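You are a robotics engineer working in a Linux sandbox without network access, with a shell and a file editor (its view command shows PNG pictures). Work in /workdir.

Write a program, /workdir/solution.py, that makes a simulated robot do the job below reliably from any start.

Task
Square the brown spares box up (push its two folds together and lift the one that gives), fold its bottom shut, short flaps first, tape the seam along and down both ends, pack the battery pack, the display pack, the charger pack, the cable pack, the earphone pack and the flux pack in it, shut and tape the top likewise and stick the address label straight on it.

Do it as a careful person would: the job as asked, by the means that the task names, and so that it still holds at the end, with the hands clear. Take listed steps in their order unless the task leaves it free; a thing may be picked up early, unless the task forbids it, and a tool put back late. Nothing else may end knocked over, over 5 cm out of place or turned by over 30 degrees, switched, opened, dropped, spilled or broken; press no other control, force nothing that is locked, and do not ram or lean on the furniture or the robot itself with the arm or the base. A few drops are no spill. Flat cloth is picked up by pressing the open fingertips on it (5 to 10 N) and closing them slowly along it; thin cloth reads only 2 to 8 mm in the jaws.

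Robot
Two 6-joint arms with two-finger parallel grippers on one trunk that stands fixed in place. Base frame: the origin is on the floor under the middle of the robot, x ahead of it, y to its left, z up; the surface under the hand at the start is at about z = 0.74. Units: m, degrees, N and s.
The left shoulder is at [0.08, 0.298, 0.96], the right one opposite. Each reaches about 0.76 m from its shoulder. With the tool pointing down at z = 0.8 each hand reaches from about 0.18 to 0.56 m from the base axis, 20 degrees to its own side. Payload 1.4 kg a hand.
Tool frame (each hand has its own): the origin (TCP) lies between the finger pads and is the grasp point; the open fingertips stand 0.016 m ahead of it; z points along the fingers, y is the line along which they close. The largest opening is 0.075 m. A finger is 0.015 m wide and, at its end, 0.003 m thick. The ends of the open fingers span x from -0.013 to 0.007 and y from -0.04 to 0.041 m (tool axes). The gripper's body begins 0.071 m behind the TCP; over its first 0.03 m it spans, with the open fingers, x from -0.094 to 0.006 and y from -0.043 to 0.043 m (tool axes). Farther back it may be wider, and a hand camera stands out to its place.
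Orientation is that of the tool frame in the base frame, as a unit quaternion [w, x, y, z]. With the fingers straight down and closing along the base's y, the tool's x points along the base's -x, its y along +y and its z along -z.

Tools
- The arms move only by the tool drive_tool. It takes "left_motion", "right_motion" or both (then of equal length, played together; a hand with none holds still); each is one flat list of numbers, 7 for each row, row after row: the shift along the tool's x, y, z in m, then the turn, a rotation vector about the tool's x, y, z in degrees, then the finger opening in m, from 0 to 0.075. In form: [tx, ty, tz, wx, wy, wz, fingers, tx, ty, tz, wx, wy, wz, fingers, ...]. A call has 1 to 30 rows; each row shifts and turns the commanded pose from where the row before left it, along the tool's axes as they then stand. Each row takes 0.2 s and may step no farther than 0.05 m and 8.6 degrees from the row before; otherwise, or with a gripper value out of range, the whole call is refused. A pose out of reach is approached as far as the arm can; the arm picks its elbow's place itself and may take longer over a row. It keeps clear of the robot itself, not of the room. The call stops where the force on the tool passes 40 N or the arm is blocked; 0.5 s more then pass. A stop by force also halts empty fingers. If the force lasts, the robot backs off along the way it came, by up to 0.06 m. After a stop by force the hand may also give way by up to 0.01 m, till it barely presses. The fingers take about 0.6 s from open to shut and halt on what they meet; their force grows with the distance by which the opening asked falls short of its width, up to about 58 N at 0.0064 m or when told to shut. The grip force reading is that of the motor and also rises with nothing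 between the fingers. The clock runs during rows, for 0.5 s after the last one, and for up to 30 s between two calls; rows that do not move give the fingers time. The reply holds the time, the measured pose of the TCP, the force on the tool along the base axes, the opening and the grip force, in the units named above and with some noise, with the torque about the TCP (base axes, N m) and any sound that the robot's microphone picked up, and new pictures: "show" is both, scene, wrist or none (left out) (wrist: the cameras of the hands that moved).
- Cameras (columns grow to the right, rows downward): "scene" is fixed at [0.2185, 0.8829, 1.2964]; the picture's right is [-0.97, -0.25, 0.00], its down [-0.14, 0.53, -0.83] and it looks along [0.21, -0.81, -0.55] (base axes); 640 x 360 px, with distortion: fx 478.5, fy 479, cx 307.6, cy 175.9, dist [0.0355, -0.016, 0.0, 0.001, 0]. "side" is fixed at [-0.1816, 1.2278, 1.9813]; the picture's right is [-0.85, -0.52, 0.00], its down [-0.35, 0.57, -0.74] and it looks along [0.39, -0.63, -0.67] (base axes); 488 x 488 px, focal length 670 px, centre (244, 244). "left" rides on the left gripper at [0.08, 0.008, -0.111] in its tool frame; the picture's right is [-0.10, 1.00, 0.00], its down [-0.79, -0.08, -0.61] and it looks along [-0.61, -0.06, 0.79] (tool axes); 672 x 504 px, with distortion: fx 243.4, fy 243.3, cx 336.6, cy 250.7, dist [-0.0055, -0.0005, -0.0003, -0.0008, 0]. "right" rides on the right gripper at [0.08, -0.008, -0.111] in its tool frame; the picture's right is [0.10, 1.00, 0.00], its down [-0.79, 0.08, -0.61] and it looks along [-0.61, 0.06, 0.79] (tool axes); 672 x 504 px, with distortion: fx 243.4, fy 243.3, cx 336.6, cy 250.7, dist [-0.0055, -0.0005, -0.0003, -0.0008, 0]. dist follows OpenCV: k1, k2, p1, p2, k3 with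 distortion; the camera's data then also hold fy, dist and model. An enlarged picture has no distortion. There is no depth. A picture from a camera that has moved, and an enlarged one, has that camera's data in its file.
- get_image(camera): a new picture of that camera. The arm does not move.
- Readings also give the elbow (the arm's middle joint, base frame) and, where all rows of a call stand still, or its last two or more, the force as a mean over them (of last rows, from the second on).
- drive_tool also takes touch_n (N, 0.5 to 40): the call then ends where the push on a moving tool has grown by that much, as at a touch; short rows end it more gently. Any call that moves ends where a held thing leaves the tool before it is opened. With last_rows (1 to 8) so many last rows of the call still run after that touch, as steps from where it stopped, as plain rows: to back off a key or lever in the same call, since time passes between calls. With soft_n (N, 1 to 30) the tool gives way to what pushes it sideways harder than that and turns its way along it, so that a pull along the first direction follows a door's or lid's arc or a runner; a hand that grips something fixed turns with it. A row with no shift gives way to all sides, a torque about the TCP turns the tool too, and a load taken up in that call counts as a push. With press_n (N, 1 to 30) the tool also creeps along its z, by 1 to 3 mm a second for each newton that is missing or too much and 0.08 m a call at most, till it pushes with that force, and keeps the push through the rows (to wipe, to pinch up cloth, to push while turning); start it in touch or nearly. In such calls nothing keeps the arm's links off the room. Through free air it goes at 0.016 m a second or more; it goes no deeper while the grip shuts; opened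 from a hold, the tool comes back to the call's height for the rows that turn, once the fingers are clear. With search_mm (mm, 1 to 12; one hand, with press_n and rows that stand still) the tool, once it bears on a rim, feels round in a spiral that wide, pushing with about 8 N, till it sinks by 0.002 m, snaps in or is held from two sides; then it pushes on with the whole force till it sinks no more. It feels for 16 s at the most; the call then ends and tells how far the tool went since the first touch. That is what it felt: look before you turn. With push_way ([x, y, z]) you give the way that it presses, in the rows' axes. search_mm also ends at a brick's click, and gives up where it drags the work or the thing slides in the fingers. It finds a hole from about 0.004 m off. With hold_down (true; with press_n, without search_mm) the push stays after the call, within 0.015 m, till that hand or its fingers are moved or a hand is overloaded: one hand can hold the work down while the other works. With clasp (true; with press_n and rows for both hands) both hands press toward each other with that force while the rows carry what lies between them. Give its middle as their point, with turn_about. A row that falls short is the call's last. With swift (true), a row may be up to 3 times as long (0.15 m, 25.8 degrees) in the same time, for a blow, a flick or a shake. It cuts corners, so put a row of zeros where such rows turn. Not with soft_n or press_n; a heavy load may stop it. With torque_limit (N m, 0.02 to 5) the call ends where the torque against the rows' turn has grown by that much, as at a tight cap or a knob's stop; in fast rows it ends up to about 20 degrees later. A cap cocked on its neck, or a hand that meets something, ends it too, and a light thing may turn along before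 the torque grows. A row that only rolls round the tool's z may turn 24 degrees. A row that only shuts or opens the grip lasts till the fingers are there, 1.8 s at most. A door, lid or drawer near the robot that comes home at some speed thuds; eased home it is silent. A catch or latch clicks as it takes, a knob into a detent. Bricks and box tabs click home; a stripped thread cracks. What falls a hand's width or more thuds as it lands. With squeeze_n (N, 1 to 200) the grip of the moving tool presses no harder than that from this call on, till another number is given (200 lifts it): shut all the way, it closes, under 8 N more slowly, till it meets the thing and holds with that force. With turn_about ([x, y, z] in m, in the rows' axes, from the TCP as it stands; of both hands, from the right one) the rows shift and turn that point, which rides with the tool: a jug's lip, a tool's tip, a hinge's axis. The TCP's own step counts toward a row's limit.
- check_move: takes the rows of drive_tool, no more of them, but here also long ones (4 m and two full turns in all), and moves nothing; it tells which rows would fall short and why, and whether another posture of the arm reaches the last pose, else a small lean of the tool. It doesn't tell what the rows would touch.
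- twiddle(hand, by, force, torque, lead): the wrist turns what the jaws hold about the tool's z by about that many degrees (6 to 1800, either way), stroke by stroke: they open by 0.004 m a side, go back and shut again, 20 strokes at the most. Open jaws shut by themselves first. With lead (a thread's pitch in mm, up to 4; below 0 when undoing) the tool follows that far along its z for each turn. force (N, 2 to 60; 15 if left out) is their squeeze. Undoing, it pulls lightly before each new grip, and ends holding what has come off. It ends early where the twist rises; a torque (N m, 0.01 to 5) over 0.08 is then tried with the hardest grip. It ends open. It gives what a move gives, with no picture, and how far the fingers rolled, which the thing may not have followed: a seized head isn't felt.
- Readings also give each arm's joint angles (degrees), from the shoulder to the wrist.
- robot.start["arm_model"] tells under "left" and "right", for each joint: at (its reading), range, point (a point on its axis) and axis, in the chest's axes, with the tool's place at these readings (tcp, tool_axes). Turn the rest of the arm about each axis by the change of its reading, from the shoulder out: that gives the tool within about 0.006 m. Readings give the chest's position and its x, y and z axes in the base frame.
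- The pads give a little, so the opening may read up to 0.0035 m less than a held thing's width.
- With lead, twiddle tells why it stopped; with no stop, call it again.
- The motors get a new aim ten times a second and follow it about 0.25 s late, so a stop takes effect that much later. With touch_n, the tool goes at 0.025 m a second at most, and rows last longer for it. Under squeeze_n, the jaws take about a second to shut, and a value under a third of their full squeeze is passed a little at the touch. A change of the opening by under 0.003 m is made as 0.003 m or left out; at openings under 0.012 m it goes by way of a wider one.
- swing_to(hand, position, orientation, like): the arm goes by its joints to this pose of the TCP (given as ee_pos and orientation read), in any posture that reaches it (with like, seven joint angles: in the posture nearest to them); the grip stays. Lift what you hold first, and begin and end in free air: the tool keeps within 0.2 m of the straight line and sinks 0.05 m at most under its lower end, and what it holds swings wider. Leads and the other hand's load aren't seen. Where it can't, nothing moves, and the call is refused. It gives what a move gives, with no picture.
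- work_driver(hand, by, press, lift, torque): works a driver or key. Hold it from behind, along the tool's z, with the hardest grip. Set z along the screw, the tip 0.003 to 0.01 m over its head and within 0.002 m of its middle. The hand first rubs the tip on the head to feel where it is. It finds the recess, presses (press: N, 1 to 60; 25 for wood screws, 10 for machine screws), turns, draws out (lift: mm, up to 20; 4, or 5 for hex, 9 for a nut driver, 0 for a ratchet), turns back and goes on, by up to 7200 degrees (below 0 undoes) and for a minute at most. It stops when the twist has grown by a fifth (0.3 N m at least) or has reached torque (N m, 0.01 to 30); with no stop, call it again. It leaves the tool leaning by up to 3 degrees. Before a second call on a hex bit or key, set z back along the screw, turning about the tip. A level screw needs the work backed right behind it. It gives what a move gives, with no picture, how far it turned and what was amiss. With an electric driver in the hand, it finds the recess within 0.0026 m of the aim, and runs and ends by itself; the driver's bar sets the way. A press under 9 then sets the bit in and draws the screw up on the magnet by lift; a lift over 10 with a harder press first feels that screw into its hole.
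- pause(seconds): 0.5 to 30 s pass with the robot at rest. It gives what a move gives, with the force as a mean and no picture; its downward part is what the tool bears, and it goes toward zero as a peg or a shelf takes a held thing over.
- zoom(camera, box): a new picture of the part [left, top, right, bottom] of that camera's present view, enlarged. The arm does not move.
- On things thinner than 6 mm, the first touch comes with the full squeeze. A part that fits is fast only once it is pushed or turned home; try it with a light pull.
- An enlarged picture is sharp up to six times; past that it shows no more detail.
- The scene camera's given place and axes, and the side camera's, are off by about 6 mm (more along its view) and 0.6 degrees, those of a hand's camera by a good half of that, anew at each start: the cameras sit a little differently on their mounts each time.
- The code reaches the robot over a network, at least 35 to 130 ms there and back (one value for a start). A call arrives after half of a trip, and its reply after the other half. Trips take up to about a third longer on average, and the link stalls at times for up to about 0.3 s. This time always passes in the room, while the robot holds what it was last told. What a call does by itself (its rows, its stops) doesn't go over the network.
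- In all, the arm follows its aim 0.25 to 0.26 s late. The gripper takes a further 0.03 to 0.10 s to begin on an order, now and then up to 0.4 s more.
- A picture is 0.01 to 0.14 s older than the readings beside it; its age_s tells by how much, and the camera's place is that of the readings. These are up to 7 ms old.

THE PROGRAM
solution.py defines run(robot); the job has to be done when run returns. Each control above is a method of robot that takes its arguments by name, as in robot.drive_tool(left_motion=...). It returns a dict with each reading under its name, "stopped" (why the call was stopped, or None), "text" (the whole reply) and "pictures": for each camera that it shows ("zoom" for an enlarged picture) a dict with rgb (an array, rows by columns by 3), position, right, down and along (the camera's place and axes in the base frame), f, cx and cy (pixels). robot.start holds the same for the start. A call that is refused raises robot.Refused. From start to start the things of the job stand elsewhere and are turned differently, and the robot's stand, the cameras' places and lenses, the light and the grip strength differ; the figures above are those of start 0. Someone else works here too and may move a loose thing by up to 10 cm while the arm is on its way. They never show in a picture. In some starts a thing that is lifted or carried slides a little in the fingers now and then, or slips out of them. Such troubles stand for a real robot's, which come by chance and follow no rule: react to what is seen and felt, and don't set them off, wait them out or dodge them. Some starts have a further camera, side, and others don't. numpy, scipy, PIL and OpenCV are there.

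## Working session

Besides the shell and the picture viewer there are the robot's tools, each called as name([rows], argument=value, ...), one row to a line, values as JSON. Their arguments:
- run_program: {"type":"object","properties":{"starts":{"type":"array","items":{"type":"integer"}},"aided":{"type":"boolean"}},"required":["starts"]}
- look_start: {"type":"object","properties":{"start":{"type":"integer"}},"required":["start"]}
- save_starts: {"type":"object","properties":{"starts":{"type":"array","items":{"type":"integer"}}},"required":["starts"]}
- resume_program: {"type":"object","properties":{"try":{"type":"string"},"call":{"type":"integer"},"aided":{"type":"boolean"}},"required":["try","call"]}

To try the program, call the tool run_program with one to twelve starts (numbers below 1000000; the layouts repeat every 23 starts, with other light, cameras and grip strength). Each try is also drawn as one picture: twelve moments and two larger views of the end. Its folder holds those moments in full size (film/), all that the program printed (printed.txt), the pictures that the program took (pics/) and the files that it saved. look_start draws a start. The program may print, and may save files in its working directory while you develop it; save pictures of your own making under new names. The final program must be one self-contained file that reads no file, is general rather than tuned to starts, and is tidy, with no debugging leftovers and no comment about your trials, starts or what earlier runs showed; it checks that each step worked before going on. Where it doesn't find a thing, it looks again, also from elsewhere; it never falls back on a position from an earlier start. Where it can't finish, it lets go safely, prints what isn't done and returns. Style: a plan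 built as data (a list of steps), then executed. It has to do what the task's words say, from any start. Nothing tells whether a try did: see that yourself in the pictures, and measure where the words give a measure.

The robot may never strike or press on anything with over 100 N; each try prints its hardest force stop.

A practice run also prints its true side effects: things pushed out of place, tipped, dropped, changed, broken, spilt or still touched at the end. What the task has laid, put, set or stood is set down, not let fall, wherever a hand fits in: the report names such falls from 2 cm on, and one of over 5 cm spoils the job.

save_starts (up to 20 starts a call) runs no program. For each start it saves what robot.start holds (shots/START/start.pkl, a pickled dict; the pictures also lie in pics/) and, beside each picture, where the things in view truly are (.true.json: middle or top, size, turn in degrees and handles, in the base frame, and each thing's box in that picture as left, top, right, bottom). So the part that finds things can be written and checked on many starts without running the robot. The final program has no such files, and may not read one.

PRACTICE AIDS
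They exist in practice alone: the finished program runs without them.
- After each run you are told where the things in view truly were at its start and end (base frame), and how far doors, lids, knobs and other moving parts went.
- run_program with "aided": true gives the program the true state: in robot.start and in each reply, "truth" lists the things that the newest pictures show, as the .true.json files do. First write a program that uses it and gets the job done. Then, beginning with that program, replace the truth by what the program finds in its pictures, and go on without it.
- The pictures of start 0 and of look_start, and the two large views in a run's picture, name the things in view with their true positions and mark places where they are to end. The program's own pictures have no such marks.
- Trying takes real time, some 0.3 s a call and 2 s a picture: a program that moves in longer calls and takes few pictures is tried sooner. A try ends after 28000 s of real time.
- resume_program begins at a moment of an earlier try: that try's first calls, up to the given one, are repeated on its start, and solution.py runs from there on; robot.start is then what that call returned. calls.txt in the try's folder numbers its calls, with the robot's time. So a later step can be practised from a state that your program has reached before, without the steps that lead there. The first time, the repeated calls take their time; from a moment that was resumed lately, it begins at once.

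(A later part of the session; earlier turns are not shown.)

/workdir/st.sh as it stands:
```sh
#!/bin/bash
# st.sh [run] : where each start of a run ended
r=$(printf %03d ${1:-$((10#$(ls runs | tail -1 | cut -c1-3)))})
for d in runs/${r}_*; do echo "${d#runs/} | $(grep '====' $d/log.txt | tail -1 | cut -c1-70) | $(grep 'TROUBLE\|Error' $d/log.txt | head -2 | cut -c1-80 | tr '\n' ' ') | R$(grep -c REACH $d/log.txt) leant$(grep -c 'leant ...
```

run_program(starts=[3,6,7,10,17,20,21,11], aided=true)

```text
start 3: the program ran to its end; ended at 1505 s after 1066 calls; force stops 0; side effects: none; picture: runs/085_start3/film.png
truly, at the start (base frame, m): brown spares box middle [0.339, 0.038, 0.742], turned -88.0 degrees; battery pack middle [0.455, 0.322, 0.751], turned -152.0 degrees; brown spares box inside top [0.297, 0.037, 0.818], turned -88.0 degrees; display pack middle [0.283, 0.263, 0.752], turned -77.0 degrees; charger pack middle [0.233, 0.391, 0.758], turned 167.0 degrees; cable pack middle [0.542, 0.142, 0.754], turned -8.0 degrees; earphone pack middle [0.355, 0.357, 0.755], turned -95.0 degrees; flux pack middle [0.587, 0.302, 0.756], turned 104.0 degrees; address label middle [0.495, -0.447, 0.815], turned -90.0 degrees; brown spares box front bottom flap middle [0.253, 0.036, 0.742], turned to 0.0 degrees (shut 90.0, open 0.0); brown spares box left bottom flap middle [0.255, 0.071, 0.748], turned to 0.0 degrees (shut 90.0, open 0.0); brown spares box left wall middle [0.338, 0.073, 0.748], turned to 2.0 degrees (shut 90.0, open 0.0); brown spares box back bottom flap middle [0.257, -0.114, 0.751], turned to 0.0 degrees (shut 90.0, open 0.0); brown spares box back wall middle [0.344, -0.112, 0.751], turned to 178.0 degrees (shut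 90.0, open 0.0); brown spares box left top flap middle [0.42, 0.076, 0.748], turned to 0.0 degrees (shut 90.0, open 0.0); brown spares box front top flap middle [0.425, 0.041, 0.742], turned to 0.0 degrees (shut 90.0, open 0.0)
truly, at the end (base frame, m): brown spares box middle [0.486, 0.036, 0.79], turned -33.0 degrees; earphone pack middle [0.478, -0.105, 0.762], turned -33.0 degrees; flux pack middle [0.412, -0.072, 0.795], turned 57.0 degrees; address label middle [0.495, -0.447, 0.815], turned -90.0 degrees; red tape gun middle [0.39, -0.298, 0.769], turned 50.0 degrees; brown spares box back top flap middle [0.423, -0.07, 0.861], turned to 53.3 degrees (shut 90.0, open 0.0); brown spares box back wall middle [0.406, -0.096, 0.79], turned to 91.5 degrees (shut 90.0, open 0.0); brown spares box left wall middle [0.352, 0.03, 0.79], turned to 88.5 degrees (shut 90.0, open 0.0); brown spares box left top flap middle [0.384, 0.011, 0.832], turned to 93.4 degrees (shut 90.0, open 0.0); brown spares box right top flap middle [0.508, -0.071, 0.835], turned to 88.3 degrees (shut 90.0, open 0.0); brown spares box front top flap middle [0.469, 0.01, 0.861], turned to 53.4 degrees (shut 90.0, open 0.0); brown spares box back bottom flap middle [0.427, -0.063, 0.742], turned to 90.0 degrees (shut 90.0, open 0.0); label feeder middle [0.521, -0.447, 0.777], turned -90.0 degrees; brown spares box right wall middle [0.54, -0.09, 0.79], turned to 88.5 degrees (shut 90.0, open 0.0); yellow scrap tray middle [0.46, 0.525, 0.752], turned -90.0 degrees
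truly, parts that move: brown spares box front bottom flap turns from 90 (shut) to 0 (open) degrees: 0 at the start, -1.2 to 90.4 on the way, 90 at the end; brown spares box left bottom flap turns from 90 (shut) to 0 (open) degrees: 0 at the start, 0 to 155.6 on the way, 91.1 at the end; brown spares box left wall turns from 90 (shut) to 0 (open) degrees: 2 at the start, 2 to 135 on the way, 88.5 at the end; brown spares box back bottom flap turns from 90 (shut) to 0 (open) degrees: 0 at the start, -17.5 to 90.4 on the way, 90 at the end; brown spares box back wall turns from 90 (shut) to 0 (open) degrees: 178 at the start, 45 to 178 on the way, 91.5 at the end; brown spares box left top flap turns from 90 (shut) to 0 (open) degrees: 0 at the start, 0 to 154.1 on the way, 93.4 at the end; brown spares box front top flap turns from 90 (shut) to 0 (open) degrees: 0 at the start, -0.4 to 90.5 on the way, 53.4 at the end; brown spares box back top flap turns from 90 (shut) to 0 (open) degrees: 0 at the start, -0.7 to 90.4 on the way, 53.3 at the end
Could not tape the top: the tape has parted too soon.
Not done: tape the top; turn the box for the label; put the tape gun back; stick the label on; smooth the label down.

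start 6: the program ran to its end; ended at 1675 s after 1189 calls; force stops 0; side effects: none; picture: runs/085_start6/film.png
truly, at the start (base frame, m): brown spares box middle [0.329, 0.084, 0.742], turned -84.0 degrees; battery pack middle [0.324, 0.257, 0.751], turned 23.0 degrees; brown spares box inside top [0.287, 0.079, 0.818], turned -84.0 degrees; display pack middle [0.634, 0.257, 0.752], turned -13.0 degrees; charger pack middle [0.438, 0.337, 0.758], turned 54.0 degrees; cable pack middle [0.312, 0.376, 0.754], turned -175.0 degrees; earphone pack middle [0.23, 0.302, 0.755], turned 36.0 degrees; flux pack middle [0.498, 0.174, 0.756], turned -80.0 degrees; address label middle [0.579, -0.451, 0.815], turned -86.0 degrees; brown spares box back bottom flap middle [0.258, -0.074, 0.751], turned to 0.0 degrees (shut 90.0, open 0.0); brown spares box back wall middle [0.344, -0.065, 0.751], turned to 178.0 degrees (shut 90.0, open 0.0); brown spares box front bottom flap middle [0.243, 0.075, 0.742], turned to 0.0 degrees (shut 90.0, open 0.0); brown spares box left bottom flap middle [0.243, 0.11, 0.748], turned to 0.0 degrees (shut 90.0, open 0.0); brown spares box left wall middle [0.325, 0.119, 0.748], turned to 2.0 degrees (shut 90.0, open 0.0); brown spares box back top flap middle [0.43, -0.057, 0.751], turned to 0.0 degrees (shut 90.0, open 0.0); brown spares box front top flap middle [0.415, 0.093, 0.742], turned to 0.0 degrees (shut 90.0, open 0.0)
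truly, at the end (base frame, m): brown spares box middle [0.498, 0.038, 0.79], turned -34.0 degrees; earphone pack middle [0.484, -0.096, 0.762], turned 144.0 degrees; flux pack middle [0.423, -0.059, 0.795], turned 55.0 degrees; address label middle [0.579, -0.451, 0.815], turned -86.0 degrees; red tape gun middle [0.358, -0.306, 0.769], turned -50.0 degrees; brown spares box back top flap middle [0.431, -0.065, 0.861], turned to 53.3 degrees (shut 90.0, open 0.0); brown spares box back wall middle [0.413, -0.09, 0.79], turned to 91.0 degrees (shut 90.0, open 0.0); brown spares box left top flap middle [0.395, 0.016, 0.832], turned to 93.7 degrees (shut 90.0, open 0.0); brown spares box left wall middle [0.364, 0.037, 0.79], turned to 89.0 degrees (shut 90.0, open 0.0); brown spares box right top flap middle [0.516, -0.068, 0.836], turned to 87.9 degrees (shut 90.0, open 0.0); brown spares box front top flap middle [0.481, 0.013, 0.861], turned to 53.4 degrees (shut 90.0, open 0.0); brown spares box right wall middle [0.548, -0.089, 0.79], turned to 89.0 degrees (shut 90.0, open 0.0); yellow scrap tray middle [0.465, 0.525, 0.752], turned -87.0 degrees; label feeder middle [0.605, -0.449, 0.777], turned -86.0 degrees
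truly, parts that move: brown spares box back bottom flap turns from 90 (shut) to 0 (open) degrees: 0 at the start, -18.3 to 90.5 on the way, 90 at the end; brown spares box back wall turns from 90 (shut) to 0 (open) degrees: 178 at the start, 45 to 178 on the way, 91 at the end; brown spares box front bottom flap turns from 90 (shut) to 0 (open) degrees: 0 at the start, -1.5 to 90.4 on the way, 90 at the end; brown spares box left bottom flap turns from 90 (shut) to 0 (open) degrees: 0 at the start, 0 to 155.2 on the way, 90.9 at the end; brown spares box left wall turns from 90 (shut) to 0 (open) degrees: 2 at the start, 2 to 135 on the way, 89 at the end; brown spares box back top flap turns from 90 (shut) to 0 (open) degrees: 0 at the start, -0.8 to 90.5 on the way, 53.3 at the end; brown spares box front top flap turns from 90 (shut) to 0 (open) degrees: 0 at the start, -0.3 to 90.5 on the way, 53.4 at the end; brown spares box left top flap turns from 90 (shut) to 0 (open) degrees: 0 at the start, 0 to 154.5 on the way, 93.7 at the end
Could not tape the top: the tape has parted too soon.
Not done: tape the top; turn the box for the label; put the tape gun back; stick the label on; smooth the label down.

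start 7: the program ran to its end; ended at 962 s after 661 calls; force stops 0; side effects: none; picture: runs/085_start7/film.png
truly, at the start (base frame, m): brown spares box middle [0.36, 0.105, 0.742], turned -90.0 degrees; battery pack middle [0.23, 0.282, 0.751], turned -3.0 degrees; brown spares box inside top [0.318, 0.105, 0.818], turned -90.0 degrees; display pack middle [0.28, 0.461, 0.752], turned 34.0 degrees; charger pack middle [0.562, 0.052, 0.758], turned -112.0 degrees; cable pack middle [0.519, 0.193, 0.754], turned 179.0 degrees; earphone pack middle [0.546, -0.048, 0.755], turned 59.0 degrees; flux pack middle [0.316, 0.253, 0.756], turned 139.0 degrees; address label middle [0.495, -0.397, 0.815], turned -90.0 degrees; brown spares box back bottom flap middle [0.274, -0.045, 0.751], turned to 0.0 degrees (shut 90.0, open 0.0); brown spares box left bottom flap middle [0.278, 0.14, 0.748], turned to 0.0 degrees (shut 90.0, open 0.0); brown spares box left wall middle [0.36, 0.14, 0.748], turned to 2.0 degrees (shut 90.0, open 0.0); brown spares box back wall middle [0.36, -0.045, 0.751], turned to 178.0 degrees (shut 90.0, open 0.0); brown spares box front bottom flap middle [0.274, 0.105, 0.742], turned to 0.0 degrees (shut 90.0, open 0.0); brown spares box left top flap middle [0.442, 0.14, 0.748], turned to 0.0 degrees (shut 90.0, open 0.0); brown spares box back top flap middle [0.446, -0.045, 0.751], turned to 0.0 degrees (shut 90.0, open 0.0)
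truly, at the end (base frame, m): brown spares box middle [0.431, 0.044, 0.79], turned -36.0 degrees; battery pack middle [0.23, 0.282, 0.751], turned -3.0 degrees; display pack middle [0.28, 0.461, 0.752], turned 34.0 degrees; charger pack middle [0.387, 0.428, 0.758], turned -12.0 degrees; cable pack middle [0.347, 0.528, 0.754], turned 7.0 degrees; earphone pack middle [0.505, 0.312, 0.755], turned 91.0 degrees; flux pack middle [0.312, 0.359, 0.756], turned -108.0 degrees; address label middle [0.495, -0.397, 0.815], turned -90.0 degrees; brown spares box back top flap middle [0.346, -0.084, 0.876], turned to 0.2 degrees (shut 90.0, open 0.0); red tape gun middle [0.341, -0.246, 0.769], turned -60.0 degrees; brown spares box left top flap middle [0.299, 0.045, 0.872], turned to 1.2 degrees (shut 90.0, open 0.0); brown spares box back wall middle [0.346, -0.084, 0.79], turned to 92.5 degrees (shut 90.0, open 0.0); brown spares box right top flap middle [0.479, -0.086, 0.872], turned to -0.0 degrees (shut 90.0, open 0.0); brown spares box front top flap middle [0.431, 0.044, 0.876], turned to 0.8 degrees (shut 90.0, open 0.0); brown spares box left wall middle [0.298, 0.046, 0.79], turned to 87.5 degrees (shut 90.0, open 0.0); brown spares box right wall middle [0.479, -0.086, 0.79], turned to 87.5 degrees (shut 90.0, open 0.0)
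truly, parts that move: brown spares box back bottom flap turns from 90 (shut) to 0 (open) degrees: 0 at the start, -17.9 to 90.4 on the way, 90.3 at the end; brown spares box left bottom flap turns from 90 (shut) to 0 (open) degrees: 0 at the start, 0 to 155.1 on the way, 90.8 at the end; brown spares box left wall turns from 90 (shut) to 0 (open) degrees: 2 at the start, 2 to 135 on the way, 87.5 at the end; brown spares box back wall turns from 90 (shut) to 0 (open) degrees: 178 at the start, 45 to 178 on the way, 92.5 at the end; brown spares box front bottom flap turns from 90 (shut) to 0 (open) degrees: 0 at the start, 0 to 90.4 on the way, 90.3 at the end; brown spares box left top flap turns from 90 (shut) to 0 (open) degrees: 0 at the start, 0 to 1.8 on the way, 1.2 at the end; brown spares box back top flap turns from 90 (shut) to 0 (open) degrees: 0 at the start, -0.8 to 2 on the way, 0.2 at the end; brown spares box front top flap turns from 90 (shut) to 0 (open) degrees: 0 at the start, -0.7 to 2.1 on the way, 0.8 at the end
Could not pack the battery pack: the battery pack does not stay in the hand.
Not done: pack the battery pack; pack the display pack; pack the charger pack; pack the cable pack; pack the earphone pack; pack the flux pack; turn the box for its short flaps; fold the short top flaps; turn the box for taping; fold the long top flaps; tape the top; turn the box for the label; put the tape gun back; stick the label on; smooth the label down.

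start 10: the program ran to its end; ended at 940 s after 629 calls; force stops 0; side effects: none; picture: runs/085_start10/film.png
truly, at the start (base frame, m): brown spares box middle [0.411, 0.144, 0.742], turned -104.0 degrees; battery pack middle [0.229, 0.284, 0.751], turned 7.0 degrees; brown spares box inside top [0.37, 0.154, 0.818], turned -104.0 degrees; display pack middle [0.28, 0.389, 0.752], turned 90.0 degrees; charger pack middle [0.607, 0.253, 0.758], turned -81.0 degrees; cable pack middle [0.294, 0.489, 0.754], turned 71.0 degrees; earphone pack middle [0.559, 0.38, 0.755], turned 134.0 degrees; flux pack middle [0.423, 0.327, 0.756], turned -124.0 degrees; address label middle [0.483, -0.401, 0.815], turned -95.0 degrees; brown spares box back bottom flap middle [0.291, 0.02, 0.751], turned to 0.0 degrees (shut 90.0, open 0.0); brown spares box back wall middle [0.375, -0.001, 0.751], turned to 178.0 degrees (shut 90.0, open 0.0); brown spares box front bottom flap middle [0.327, 0.165, 0.742], turned to 0.0 degrees (shut 90.0, open 0.0); brown spares box left bottom flap middle [0.34, 0.198, 0.748], turned to 0.0 degrees (shut 90.0, open 0.0); brown spares box back top flap middle [0.459, -0.022, 0.751], turned to 0.0 degrees (shut 90.0, open 0.0); brown spares box left wall middle [0.42, 0.178, 0.748], turned to 2.0 degrees (shut 90.0, open 0.0); yellow scrap tray middle [0.46, 0.575, 0.752], turned -90.0 degrees
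truly, at the end (base frame, m): brown spares box middle [0.447, 0.03, 0.79], turned -39.0 degrees; battery pack middle [0.229, 0.284, 0.751], turned 7.0 degrees; display pack middle [0.28, 0.389, 0.752], turned 90.0 degrees; charger pack middle [0.353, 0.54, 0.758], turned 10.0 degrees; cable pack middle [0.294, 0.489, 0.754], turned 71.0 degrees; earphone pack middle [0.559, 0.38, 0.755], turned 134.0 degrees; flux pack middle [0.385, 0.425, 0.756], turned -8.0 degrees; address label middle [0.483, -0.401, 0.815], turned -95.0 degrees; brown spares box back top flap middle [0.355, -0.092, 0.876], turned to 0.1 degrees (shut 90.0, open 0.0); red tape gun middle [0.341, -0.238, 0.769], turned -61.0 degrees; brown spares box left top flap middle [0.314, 0.04, 0.872], turned to 0.0 degrees (shut 90.0, open 0.0); brown spares box back wall middle [0.354, -0.092, 0.79], turned to 92.5 degrees (shut 90.0, open 0.0); brown spares box right top flap middle [0.487, -0.102, 0.872], turned to -0.0 degrees (shut 90.0, open 0.0); brown spares box front top flap middle [0.447, 0.03, 0.876], turned to 0.3 degrees (shut 90.0, open 0.0); label feeder middle [0.509, -0.403, 0.777], turned -95.0 degrees; brown spares box right wall middle [0.487, -0.102, 0.79], turned to 87.5 degrees (shut 90.0, open 0.0)
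truly, parts that move: brown spares box back bottom flap turns from 90 (shut) to 0 (open) degrees: 0 at the start, -18.8 to 90.4 on the way, 90.3 at the end; brown spares box back wall turns from 90 (shut) to 0 (open) degrees: 178 at the start, 45 to 178 on the way, 92.5 at the end; brown spares box front bottom flap turns from 90 (shut) to 0 (open) degrees: 0 at the start, -0.4 to 90.4 on the way, 90.3 at the end; brown spares box left bottom flap turns from 90 (shut) to 0 (open) degrees: 0 at the start, 0 to 154.2 on the way, 90.3 at the end; brown spares box back top flap turns from 90 (shut) to 0 (open) degrees: 0 at the start, -0.9 to 2.6 on the way, 0.1 at the end; brown spares box left wall turns from 90 (shut) to 0 (open) degrees: 2 at the start, 2 to 135 on the way, 87.5 at the end; brown spares box right wall turns from 90 (shut) to 0 (open) degrees: 2 at the start, 2 to 135 on the way, 87.5 at the end; brown spares box right top flap turns from 90 (shut) to 0 (open) degrees: -0 at the start, -0 to -0 on the way, -0 at the end
Could not pack the battery pack: the battery pack does not stay in the hand.
Not done: pack the battery pack; pack the display pack; pack the charger pack; pack the cable pack; pack the earphone pack; pack the flux pack; turn the box for its short flaps; fold the short top flaps; turn the box for taping; fold the long top flaps; tape the top; turn the box for the label; put the tape gun back; stick the label on; smooth the label down.

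start 17: the program ran to its end; ended at 1193 s after 821 calls; force stops 0; side effects: none; picture: runs/085_start17/film.png
truly, at the start (base frame, m): brown spares box middle [0.321, 0.142, 0.742], turned -90.0 degrees; battery pack middle [0.205, 0.386, 0.751], turned 101.0 degrees; brown spares box inside top [0.279, 0.142, 0.818], turned -90.0 degrees; display pack middle [0.535, 0.414, 0.752], turned -12.0 degrees; charger pack middle [0.33, 0.335, 0.758], turned -167.0 degrees; cable pack middle [0.312, 0.49, 0.754], turned -54.0 degrees; earphone pack middle [0.505, 0.163, 0.755], turned -76.0 degrees; flux pack middle [0.496, 0.296, 0.756], turned -151.0 degrees; address label middle [0.473, -0.356, 0.815], turned -89.0 degrees; brown spares box back bottom flap middle [0.234, -0.008, 0.751], turned to 0.0 degrees (shut 90.0, open 0.0); brown spares box back wall middle [0.32, -0.008, 0.751], turned to 178.0 degrees (shut 90.0, open 0.0); brown spares box front bottom flap middle [0.234, 0.142, 0.742], turned to 0.0 degrees (shut 90.0, open 0.0); brown spares box back top flap middle [0.407, -0.009, 0.751], turned to 0.0 degrees (shut 90.0, open 0.0); brown spares box left bottom flap middle [0.238, 0.177, 0.748], turned to 0.0 degrees (shut 90.0, open 0.0); brown spares box left wall middle [0.321, 0.177, 0.748], turned to 2.0 degrees (shut 90.0, open 0.0); brown spares box front top flap middle [0.407, 0.141, 0.742], turned to 0.0 degrees (shut 90.0, open 0.0)
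truly, at the end (base frame, m): brown spares box middle [0.436, 0.032, 0.79], turned -38.0 degrees; battery pack middle [0.467, -0.038, 0.758], turned -39.0 degrees; brown spares box inside top [0.389, -0.028, 0.748], turned -38.0 degrees; display pack middle [0.413, 0.005, 0.756], turned -39.0 degrees; charger pack middle [0.358, -0.057, 0.764], turned -40.0 degrees; cable pack middle [0.41, 0.0, 0.782], turned 143.0 degrees; earphone pack middle [0.293, 0.482, 0.755], turned 8.0 degrees; flux pack middle [0.204, 0.519, 0.756], turned -64.0 degrees; address label middle [0.473, -0.356, 0.815], turned -89.0 degrees; red tape gun middle [0.318, -0.227, 0.769], turned -60.0 degrees; brown spares box back top flap middle [0.347, -0.092, 0.876], turned to 0.1 degrees (shut 90.0, open 0.0); brown spares box left top flap middle [0.303, 0.039, 0.872], turned to 0.0 degrees (shut 90.0, open 0.0); brown spares box back wall middle [0.347, -0.092, 0.79], turned to 92.5 degrees (shut 90.0, open 0.0); brown spares box right top flap middle [0.48, -0.099, 0.872], turned to -0.0 degrees (shut 90.0, open 0.0); label feeder middle [0.499, -0.355, 0.777], turned -89.0 degrees; brown spares box front top flap middle [0.436, 0.032, 0.876], turned to 0.7 degrees (shut 90.0, open 0.0)
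truly, parts that move: brown spares box back bottom flap turns from 90 (shut) to 0 (open) degrees: 0 at the start, -19.8 to 90.5 on the way, 90.3 at the end; brown spares box back wall turns from 90 (shut) to 0 (open) degrees: 178 at the start, 45 to 178 on the way, 92.5 at the end; brown spares box front bottom flap turns from 90 (shut) to 0 (open) degrees: 0 at the start, 0 to 90.4 on the way, 90.3 at the end; brown spares box back top flap turns from 90 (shut) to 0 (open) degrees: 0 at the start, -0.6 to 4 on the way, 0.1 at the end; brown spares box left bottom flap turns from 90 (shut) to 0 (open) degrees: 0 at the start, 0 to 154.4 on the way, 90 at the end; brown spares box left wall turns from 90 (shut) to 0 (open) degrees: 2 at the start, 2 to 135 on the way, 87.5 at the end; brown spares box front top flap turns from 90 (shut) to 0 (open) degrees: 0 at the start, -0.4 to 3.7 on the way, 0.7 at the end; brown spares box left top flap turns from 90 (shut) to 0 (open) degrees: 0 at the start, 0 to 0 on the way, 0 at the end
Could not pack the earphone pack: the earphone pack does not go into the box.
Not done: pack the earphone pack; pack the flux pack; turn the box for its short flaps; fold the short top flaps; turn the box for taping; fold the long top flaps; tape the top; turn the box for the label; put the tape gun back; stick the label on; smooth the label down.

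start 20: the program ran to its end; ended at 1564 s after 1120 calls; force stops 0; side effects: none; picture: runs/085_start20/film.png
truly, at the start (base frame, m): battery pack middle [0.302, 0.26, 0.751], turned -49.0 degrees; brown spares box inside top [0.263, 0.035, 0.818], turned -11.0 degrees; display pack middle [0.232, 0.398, 0.752], turned 173.0 degrees; charger pack middle [0.42, 0.289, 0.758], turned -93.0 degrees; cable pack middle [0.604, 0.397, 0.754], turned -44.0 degrees; earphone pack middle [0.308, 0.47, 0.755], turned -89.0 degrees; flux pack middle [0.375, 0.364, 0.756], turned 156.0 degrees; address label middle [0.313, -0.404, 0.815], turned -88.0 degrees; brown spares box left bottom flap middle [0.221, 0.002, 0.748], turned to 0.0 degrees (shut 90.0, open 0.0); brown spares box front bottom flap middle [0.255, -0.009, 0.742], turned to 0.0 degrees (shut 90.0, open 0.0); brown spares box left wall middle [0.237, 0.083, 0.748], turned to 2.0 degrees (shut 90.0, open 0.0); brown spares box back bottom flap middle [0.402, -0.037, 0.751], turned to 0.0 degrees (shut 90.0, open 0.0); brown spares box back wall middle [0.418, 0.048, 0.751], turned to 178.0 degrees (shut 90.0, open 0.0); brown spares box left top flap middle [0.252, 0.164, 0.748], turned to 0.0 degrees (shut 90.0, open 0.0); brown spares box front top flap middle [0.287, 0.161, 0.742], turned to 0.0 degrees (shut 90.0, open 0.0); brown spares box back top flap middle [0.435, 0.133, 0.751], turned to 0.0 degrees (shut 90.0, open 0.0)
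truly, at the end (base frame, m): brown spares box middle [0.451, 0.041, 0.79], turned -32.0 degrees; earphone pack middle [0.445, -0.097, 0.762], turned -34.0 degrees; flux pack middle [0.382, -0.062, 0.795], turned -122.0 degrees; address label middle [0.313, -0.404, 0.815], turned -88.0 degrees; label feeder middle [0.339, -0.403, 0.777], turned -88.0 degrees; red tape gun middle [0.388, -0.218, 0.769], turned -38.0 degrees; brown spares box back top flap middle [0.387, -0.064, 0.861], turned to 53.3 degrees (shut 90.0, open 0.0); brown spares box back wall middle [0.37, -0.09, 0.79], turned to 91.0 degrees (shut 90.0, open 0.0); brown spares box left top flap middle [0.349, 0.016, 0.832], turned to 93.2 degrees (shut 90.0, open 0.0); brown spares box left wall middle [0.316, 0.035, 0.79], turned to 89.0 degrees (shut 90.0, open 0.0); brown spares box right top flap middle [0.473, -0.064, 0.836], turned to 87.9 degrees (shut 90.0, open 0.0); brown spares box front top flap middle [0.434, 0.015, 0.861], turned to 53.4 degrees (shut 90.0, open 0.0); brown spares box right wall middle [0.505, -0.084, 0.79], turned to 89.0 degrees (shut 90.0, open 0.0); yellow scrap tray middle [0.41, 0.575, 0.752], turned -90.0 degrees
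truly, parts that move: brown spares box left bottom flap turns from 90 (shut) to 0 (open) degrees: 0 at the start, 0 to 154.5 on the way, 90.5 at the end; brown spares box front bottom flap turns from 90 (shut) to 0 (open) degrees: 0 at the start, -2.3 to 90.4 on the way, 90 at the end; brown spares box left wall turns from 90 (shut) to 0 (open) degrees: 2 at the start, 2 to 135 on the way, 89 at the end; brown spares box back bottom flap turns from 90 (shut) to 0 (open) degrees: 0 at the start, -18.1 to 90.4 on the way, 90 at the end; brown spares box back wall turns from 90 (shut) to 0 (open) degrees: 178 at the start, 45 to 178 on the way, 91 at the end; brown spares box left top flap turns from 90 (shut) to 0 (open) degrees: 0 at the start, 0 to 154 on the way, 93.2 at the end; brown spares box front top flap turns from 90 (shut) to 0 (open) degrees: 0 at the start, -0.4 to 90.5 on the way, 53.4 at the end; brown spares box back top flap turns from 90 (shut) to 0 (open) degrees: 0 at the start, -0.9 to 90.4 on the way, 53.3 at the end
Could not tape the top: the tape has parted too soon.
Not done: tape the top; turn the box for the label; put the tape gun back; stick the label on; smooth the label down.

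start 21: the program ran to its end; ended at 1661 s after 1168 calls; force stops 0; side effects: none; picture: runs/085_start21/film.png
truly, at the start (base frame, m): brown spares box middle [0.392, 0.034, 0.742], turned -55.0 degrees; battery pack middle [0.307, 0.254, 0.751], turned -109.0 degrees; brown spares box inside top [0.358, 0.009, 0.818], turned -55.0 degrees; display pack middle [0.303, 0.37, 0.752], turned 80.0 degrees; charger pack middle [0.578, 0.062, 0.758], turned 112.0 degrees; cable pack middle [0.626, 0.32, 0.754], turned -119.0 degrees; earphone pack middle [0.59, 0.165, 0.755], turned -59.0 degrees; flux pack middle [0.535, 0.281, 0.756], turned 99.0 degrees; address label middle [0.67, -0.432, 0.815], turned -58.0 degrees; brown spares box left bottom flap middle [0.305, 0.015, 0.748], turned to 0.0 degrees (shut 90.0, open 0.0); brown spares box front bottom flap middle [0.322, -0.016, 0.742], turned to 0.0 degrees (shut 90.0, open 0.0); brown spares box left top flap middle [0.44, 0.11, 0.748], turned to 0.0 degrees (shut 90.0, open 0.0); brown spares box left wall middle [0.372, 0.062, 0.748], turned to 2.0 degrees (shut 90.0, open 0.0); brown spares box back bottom flap middle [0.408, -0.139, 0.751], turned to 0.0 degrees (shut 90.0, open 0.0); brown spares box front top flap middle [0.463, 0.083, 0.742], turned to 0.0 degrees (shut 90.0, open 0.0); brown spares box back wall middle [0.479, -0.089, 0.751], turned to 178.0 degrees (shut 90.0, open 0.0)
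truly, at the end (base frame, m): brown spares box middle [0.491, 0.042, 0.79], turned -34.0 degrees; battery pack middle [0.53, -0.03, 0.758], turned 147.0 degrees; earphone pack middle [0.481, -0.098, 0.762], turned -35.0 degrees; flux pack middle [0.421, -0.059, 0.795], turned -124.0 degrees; address label middle [0.67, -0.432, 0.815], turned -58.0 degrees; red tape gun middle [0.425, -0.348, 0.769], turned 49.0 degrees; brown spares box back top flap middle [0.425, -0.062, 0.861], turned to 53.3 degrees (shut 90.0, open 0.0); brown spares box back wall middle [0.408, -0.088, 0.79], turned to 91.0 degrees (shut 90.0, open 0.0); brown spares box left top flap middle [0.389, 0.018, 0.832], turned to 93.1 degrees (shut 90.0, open 0.0); brown spares box left wall middle [0.356, 0.038, 0.79], turned to 89.0 degrees (shut 90.0, open 0.0); brown spares box front top flap middle [0.474, 0.016, 0.861], turned to 53.4 degrees (shut 90.0, open 0.0); brown spares box right top flap middle [0.511, -0.064, 0.836], turned to 87.9 degrees (shut 90.0, open 0.0); brown spares box right wall middle [0.543, -0.085, 0.79], turned to 89.0 degrees (shut 90.0, open 0.0); yellow scrap tray middle [0.51, 0.475, 0.752], turned -90.0 degrees
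truly, parts that move: brown spares box left bottom flap turns from 90 (shut) to 0 (open) degrees: 0 at the start, 0 to 155.1 on the way, 90.7 at the end; brown spares box front bottom flap turns from 90 (shut) to 0 (open) degrees: 0 at the start, -2 to 90.5 on the way, 90 at the end; brown spares box left top flap turns from 90 (shut) to 0 (open) degrees: 0 at the start, 0 to 154.3 on the way, 93.1 at the end; brown spares box left wall turns from 90 (shut) to 0 (open) degrees: 2 at the start, 2 to 135 on the way, 89 at the end; brown spares box back bottom flap turns from 90 (shut) to 0 (open) degrees: 0 at the start, -18.9 to 90.5 on the way, 90 at the end; brown spares box front top flap turns from 90 (shut) to 0 (open) degrees: 0 at the start, -0.2 to 90.5 on the way, 53.4 at the end; brown spares box back wall turns from 90 (shut) to 0 (open) degrees: 178 at the start, 45 to 178 on the way, 91 at the end; brown spares box back top flap turns from 90 (shut) to 0 (open) degrees: 0 at the start, -0.7 to 90.4 on the way, 53.3 at the end
Could not tape the top: the tape has parted too soon.
Not done: tape the top; turn the box for the label; put the tape gun back; stick the label on; smooth the label down.

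start 11: the program ran to its end; ended at 838 s after 635 calls; force stops 0; side effects: none; picture: runs/085_start11/film.png
truly, at the start (base frame, m): brown spares box middle [0.432, 0.141, 0.742], turned -84.0 degrees; battery pack middle [0.613, 0.34, 0.751], turned -77.0 degrees; brown spares box inside top [0.39, 0.136, 0.818], turned -84.0 degrees; display pack middle [0.408, 0.394, 0.752], turned 54.0 degrees; charger pack middle [0.5, 0.326, 0.758], turned 163.0 degrees; cable pack middle [0.614, 0.166, 0.754], turned 94.0 degrees; earphone pack middle [0.711, 0.288, 0.755], turned -20.0 degrees; flux pack middle [0.645, 0.486, 0.756], turned 111.0 degrees; address label middle [0.673, -0.353, 0.815], turned -82.0 degrees; brown spares box back bottom flap middle [0.362, -0.018, 0.751], turned to 0.0 degrees (shut 90.0, open 0.0); brown spares box left bottom flap middle [0.346, 0.167, 0.748], turned to 0.0 degrees (shut 90.0, open 0.0); brown spares box front bottom flap middle [0.346, 0.131, 0.742], turned to 0.0 degrees (shut 90.0, open 0.0); brown spares box left wall middle [0.428, 0.176, 0.748], turned to 2.0 degrees (shut 90.0, open 0.0); brown spares box back wall middle [0.448, -0.008, 0.751], turned to 178.0 degrees (shut 90.0, open 0.0); brown spares box left top flap middle [0.51, 0.185, 0.748], turned to 0.0 degrees (shut 90.0, open 0.0); brown spares box front top flap middle [0.518, 0.15, 0.742], turned to 0.0 degrees (shut 90.0, open 0.0)
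truly, at the end (base frame, m): brown spares box middle [0.49, 0.108, 0.79], turned -33.0 degrees; battery pack middle [0.392, 0.289, 0.751], turned -31.0 degrees; display pack middle [0.408, 0.394, 0.752], turned 54.0 degrees; charger pack middle [0.396, 0.509, 0.758], turned -178.0 degrees; cable pack middle [0.492, 0.498, 0.754], turned 177.0 degrees; earphone pack middle [0.711, 0.288, 0.755], turned -20.0 degrees; flux pack middle [0.645, 0.486, 0.756], turned 111.0 degrees; address label middle [0.673, -0.353, 0.815], turned -82.0 degrees; brown spares box left top flap middle [0.357, 0.104, 0.872], turned to 0.0 degrees (shut 90.0, open 0.0); brown spares box left wall middle [0.357, 0.104, 0.79], turned to 87.5 degrees (shut 90.0, open 0.0); red tape gun middle [0.428, -0.221, 0.769], turned -40.0 degrees; brown spares box front top flap middle [0.49, 0.108, 0.876], turned to 0.8 degrees (shut 90.0, open 0.0); brown spares box back top flap middle [0.411, -0.024, 0.876], turned to 0.1 degrees (shut 90.0, open 0.0); brown spares box left bottom flap middle [0.39, 0.084, 0.746], turned to 90.7 degrees (shut 90.0, open 0.0); brown spares box back wall middle [0.411, -0.024, 0.79], turned to 92.5 degrees (shut 90.0, open 0.0); brown spares box front bottom flap middle [0.469, 0.076, 0.742], turned to 90.3 degrees (shut 90.0, open 0.0)
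truly, parts that move: brown spares box back bottom flap turns from 90 (shut) to 0 (open) degrees: 0 at the start, -21 to 90.5 on the way, 90.3 at the end; brown spares box left bottom flap turns from 90 (shut) to 0 (open) degrees: 0 at the start, 0 to 155 on the way, 90.7 at the end; brown spares box front bottom flap turns from 90 (shut) to 0 (open) degrees: 0 at the start, 0 to 90.4 on the way, 90.3 at the end; brown spares box left wall turns from 90 (shut) to 0 (open) degrees: 2 at the start, 2 to 135 on the way, 87.5 at the end; brown spares box back wall turns from 90 (shut) to 0 (open) degrees: 178 at the start, 45 to 178 on the way, 92.5 at the end; brown spares box left top flap turns from 90 (shut) to 0 (open) degrees: 0 at the start, 0 to 0 on the way, 0 at the end; brown spares box front top flap turns from 90 (shut) to 0 (open) degrees: 0 at the start, -0.5 to 3.2 on the way, 0.8 at the end; brown spares box back top flap turns from 90 (shut) to 0 (open) degrees: 0 at the start, -0.8 to 3.1 on the way, 0.1 at the end
Could not pack the battery pack: the battery pack does not go into the box.
Not done: pack the battery pack; pack the display pack; pack the charger pack; pack the cable pack; pack the earphone pack; pack the flux pack; turn the box for its short flaps; fold the short top flaps; turn the box for taping; fold the long top flaps; tape the top; turn the box for the label; put the tape gun back; stick the label on; smooth the label down.
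```

```bash
cd /workdir; ./st.sh
```

```text
085_start10 | [539] ==== 12 pack the battery pack  clock 747.9 | [624] TROUBLE the battery pack does not stay in the hand  | R18 leant0 stop0 thud0
085_start11 | [545] ==== 12 pack the battery pack  clock 699 | [625] TROUBLE the battery pack does not go into the box  | R22 leant0 stop0 thud0
085_start17 | [735] ==== 16 pack the earphone pack  clock 1055 | [811] TROUBLE the earphone pack does not go into the box  | R20 leant0 stop0 thud0
085_start20 | [926] ==== 22 tape the top  clock 1302 | [1115] TROUBLE the tape has parted too soon  | R22 leant0 stop0 thud0
085_start21 | [952] ==== 22 tape the top  clock 1349 | [1163] TROUBLE the tape has parted too soon  | R23 leant0 stop0 thud0
085_start3 | [858] ==== 22 tape the top  clock 1196 | [1061] TROUBLE the tape has parted too soon  | R22 leant0 stop0 thud0
085_start6 | [992] ==== 22 tape the top  clock 1407 | [1184] TROUBLE the tape has parted too soon  | R22 leant0 stop2 thud0
085_start7 | [573] ==== 12 pack the battery pack  clock 801.9 | [656] TROUBLE the battery pack does not stay in the hand  | R22 leant0 stop0 thud0
```

```bash
cd /workdir
sed -n '/==== 22/,$p' runs/085_start3/log.txt | grep -v "\] find" | cut -c1-150 | head -50; for s in 3 6 20 21; do sed -n '/==== 22/,$p' runs/085_start$s/log.txt | grep -A1 snap | grep -v "snap\|--" | cut -c1-100; done; grep -h REACH runs/085_start3/log.txt | cut -d' ' -f3-5 | sort | uniq -c
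```

```text
[858] ==== 22 tape the top  clock 1196
[863] gun [0.3958 -0.2932 49.34] ((0.388 -0.298 0.769) 49 0)
[867] close ([0.3928 -0.2952 49.26] [0.002062 0.001824 0.3254] 0.9118 93)
[870] grip r tip [0.376 -0.342 0.74] e [0 2 -4] F (-4.6 0.3 13.6) g 0.0218
[871] lifted r tip [0.382 -0.345 0.844] e [6 -1 -11] F (-1.4 0.8 -6.1) g 0.0218
[872] grip [7.097 0.0005207 -0.0002475 -0.0001685] 0.7833 47 0.0218
[877] grip [6.35 0.001018 -0.0004562 -0.0002351] 0.9355 58 0.0218
[881] low T: c=[0.4397 -0.02565 0.79] front=[0.48, 0.04, 0.79] yaw=-33.0 tilt=90 th=[88.5] FB=90 FT=52 KB=90 KT=52 LB=91 LT=94 RT=88
[882] press l tip [0.434 -0.01 0.871] e [1 -0 -0] F (-0.1 -0.2 4.6) g 0.0698
[883] press l tip [0.43 -0.007 0.853] e [-4 2 -8] F (0.7 0.3 7.6) g 0.06
[884] press l tip [0.428 -0.007 0.84] e [-5 2 -11] F (-0.4 0 16.3) g 0.0494
[885] press l tip [0.427 -0.006 0.834] e [-6 4 -7] F (-4.7 3.5 23.6) g 0.0451
[886] press l tip [0.426 -0.005 0.832] e [-7 5 -9] F (-5.9 4.7 24.2) g 0.0451
[888] grip [6.566 0.001726 -0.000642 -1.126e-05] 0.9672 59 0.0218
[889] GUN centre [1 -2 -7] handle [3 -5 -7] roller~ [-2 2 -7] box shift [-7 -10] -33 90 0
[890] side 0 lean 0 at [143 -73] miss [11 -3] N 0 [0 0] 
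[891] side 0 lean 0 at [142 -75] miss [13 -0] N 0 [2.3 -2.2] 
[892] side 0 lean 0 at [141 -66] miss [4 -1] N 0 [4.8 -4.2] 
[893] side 0 lean 0 at [135 -70] miss [8 4] N 0 [5 -4.9] 
[894] side 0 lean 0 at [129 -70] miss [8 4] N 2 [5 -5] 
[895] side 0 lean 0 at [126 -70] miss [8 4] N 4 [5 -5] 
[896] side 0 lean 0 at [123 -69] miss [7 4] N 6 [5 -5] rip
[897] side 0 lean 0 at [123 -65] miss [8 4] N 5.5 [5 -5] 
[898] side 0 lean 0 at [123 -60] miss [8 5] N 5.5 [5 -5] 
[899] side 0 lean 0 at [124 -55] miss [8 5] N 5.5 [5 -5] 
[900] side 0 lean 0 at [124 -51] miss [9 5] N 5.5 [5 -5] rip
[901] side 0 lean 0 at [124 -45] miss [8 5] N 5.5 [5 -5] 
[902] TEXT (heard: snap, rip)
[902] side 0 lean 0 at [124 -40] miss [8 5] N 5.5 [5 -5] rip
[902] FAULT the tape has parted too soon
[905] GUN centre [-0 -1 -10] handle [1 -2 -10] roller~ [-2 0 -10] box shift [-7 -10] -33 90 0
[912] TEXT (heard: snap)
[914] 0.1 r tip [0.374 -0.342 0.832] e [-2 3 -12] F (-0.1 -0.5 -1.7) g 0.0218
[915] 0.035 r tip [0.374 -0.343 0.769] e [-2 2 -11] F (0 -0.5 -1.6) g 0.0218
[916] 0.003 r tip [0.38 -0.344 0.741] e [4 1 -6] F (-0.3 -0.2 2.9) g 0.0218
[917] down r tip [0.379 -0.345 0.741] e [3 0 -6] F (0 0.7 -1) g 0.0218
[926] standing [0.451 -0.02141 -32.28 91.54] (0.6594 0.706) 413 T: c=[0.4427 -0.02765 0.79] front=[0.483, 0.038, 0.79] yaw=-33.0 tilt=90 th=[88.5] FT=
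[931] gun [0.3978 -0.2932 50.12] ((0.39 -0.298 0.769) 50 0)
[935] close ([0.3952 -0.2961 50.16] [0.002066 0.00183 0.3245] 0.9192 91)
[938] grip r tip [0.38 -0.342 0.741] e [1 3 -4] F (-2.3 -0.1 13.8) g 0.0218
[939] lifted r tip [0.385 -0.345 0.843] e [5 -0 -11] F (-0.2 0 -5.6) g 0.0218
[940] grip [7.803 0.001416 -0.0002212 -8.449e-05] 0.7759 45 0.0218
[945] grip [6.724 0.00209 -0.000424 -0.0001699] 0.9 54 0.0218
[949] low T: c=[0.4427 -0.02765 0.79] front=[0.483, 0.038, 0.79] yaw=-33.0 tilt=90 th=[88.5] FT=53 KT=53 LT=93 RT=88
[950] press l tip [0.434 -0.011 0.869] e [0 -0 -2] F (0.3 0.3 3.1) g 0.0706
[951] press l tip [0.43 -0.01 0.852] e [-4 1 -9] F (-0.4 -0.4 7.8) g 0.0595
[952] press l tip [0.43 -0.008 0.84] e [-4 3 -11] F (-1.5 0.6 14.6) g 0.0502
[953] press l tip [0.428 -0.007 0.836] e [-6 3 -5] F (-5.1 3.6 23.1) g 0.0449
[954] press l tip [0.426 -0.005 0.83] e [-8 5 -11] F (-8.8 5.5 27.7) g 0.0449
[956] grip [7.009 0.002251 -0.0005519 -0.0001252] 0.9167 55 0.0218
[902] side 0 lean 0 at [124 -40] miss [8 5] N 5.5 [5 -5] rip
[914] 0.1 r tip [0.374 -0.342 0.832] e [-2 3 -12] F (-0.1 -0.5 -1.7) g 0.0218
[970] side 0 lean 0 at [125 -39] miss [7 4] N 5.5 [5 -5] rip
[982] 0.1 r tip [0.375 -0.341 0.83] e [-1 4 -14] F (0.2 -0.2 -2) g 0.0218
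[1037] side 0 lean 0 at [125 -42] miss [5 4] N 5.5 [5 -5] rip
[1049] 0.1 r tip [0.376 -0.342 0.832] e [0 3 -13] F (0 1.6 -2.9) g 0.0218
[1033] side 0 lean 0 at [123 -37] miss [0 0] N 5.5 [2.8 -2.2] rip
[1044] 0.1 r tip [0.299 -0.271 0.842] e [-8 0 -2] F (-0.1 -0.2 -1.2) g 0.0219
[1097] side 0 lean 0 at [123 -39] miss [2 1] N 5.5 [2.6 -2] rip
[1108] 0.1 r tip [0.3 -0.271 0.844] e [-7 0 -1] F (-0.7 0.3 -2.2) g 0.0219
[1161] side 0 lean 0 at [124 -38] miss [1 -0] N 5.5 [2.9 -2.3] rip
[1172] 0.1 r tip [0.299 -0.272 0.843] e [-8 -1 -1] F (-0.1 1 -2.3) g 0.0219
[966] side 0 lean 0 at [123 -44] miss [2 0] N 5.5 [2.8 -1.2] rip
[969] GUN centre [-0 0 -9] handle [2 -1 -9] roller~ [-3 2 -9] box shift [-5 -1] -32 90 0
[1029] side 0 lean 0 at [123 -43] miss [1 -0] N 5.5 [3.2 -2] rip
[1040] 0.1 r tip [0.339 -0.203 0.841] e [-5 -3 -3] F (1.1 -0.4 -2.9) g 0.0218
[1092] side 0 lean 0 at [123 -43] miss [1 0] N 5.5 [2.5 -1.5] rip
[1095] GUN centre [-1 1 -7] handle [0 -0 -8] roller~ [-2 2 -6] box shift [-4 -0] -32 90 0
[994] side 0 lean 0 at [124 -40] miss [3 1] N 5.5 [2.3 -1.1] rip
[997] GUN centre [-0 4 -10] handle [3 6 -9] roller~ [-4 1 -12] box shift [-8 -6] -33 90 0
[1071] side 90 lean 0 at [100 16] miss [1 1] N 4 [0.4 -0.5] rip
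[1138] side 0 lean 0 at [127 -39] miss [-3 1] N 5.5 [3.6 -2.4] rip
[1150] 0.1 r tip [0.41 -0.393 0.845] e [2 -1 1] F (0.1 -0.4 -2.6) g 0.0219
      2 right glide play
      1 right hover rise
      2 right leave move
     17 right step play
```

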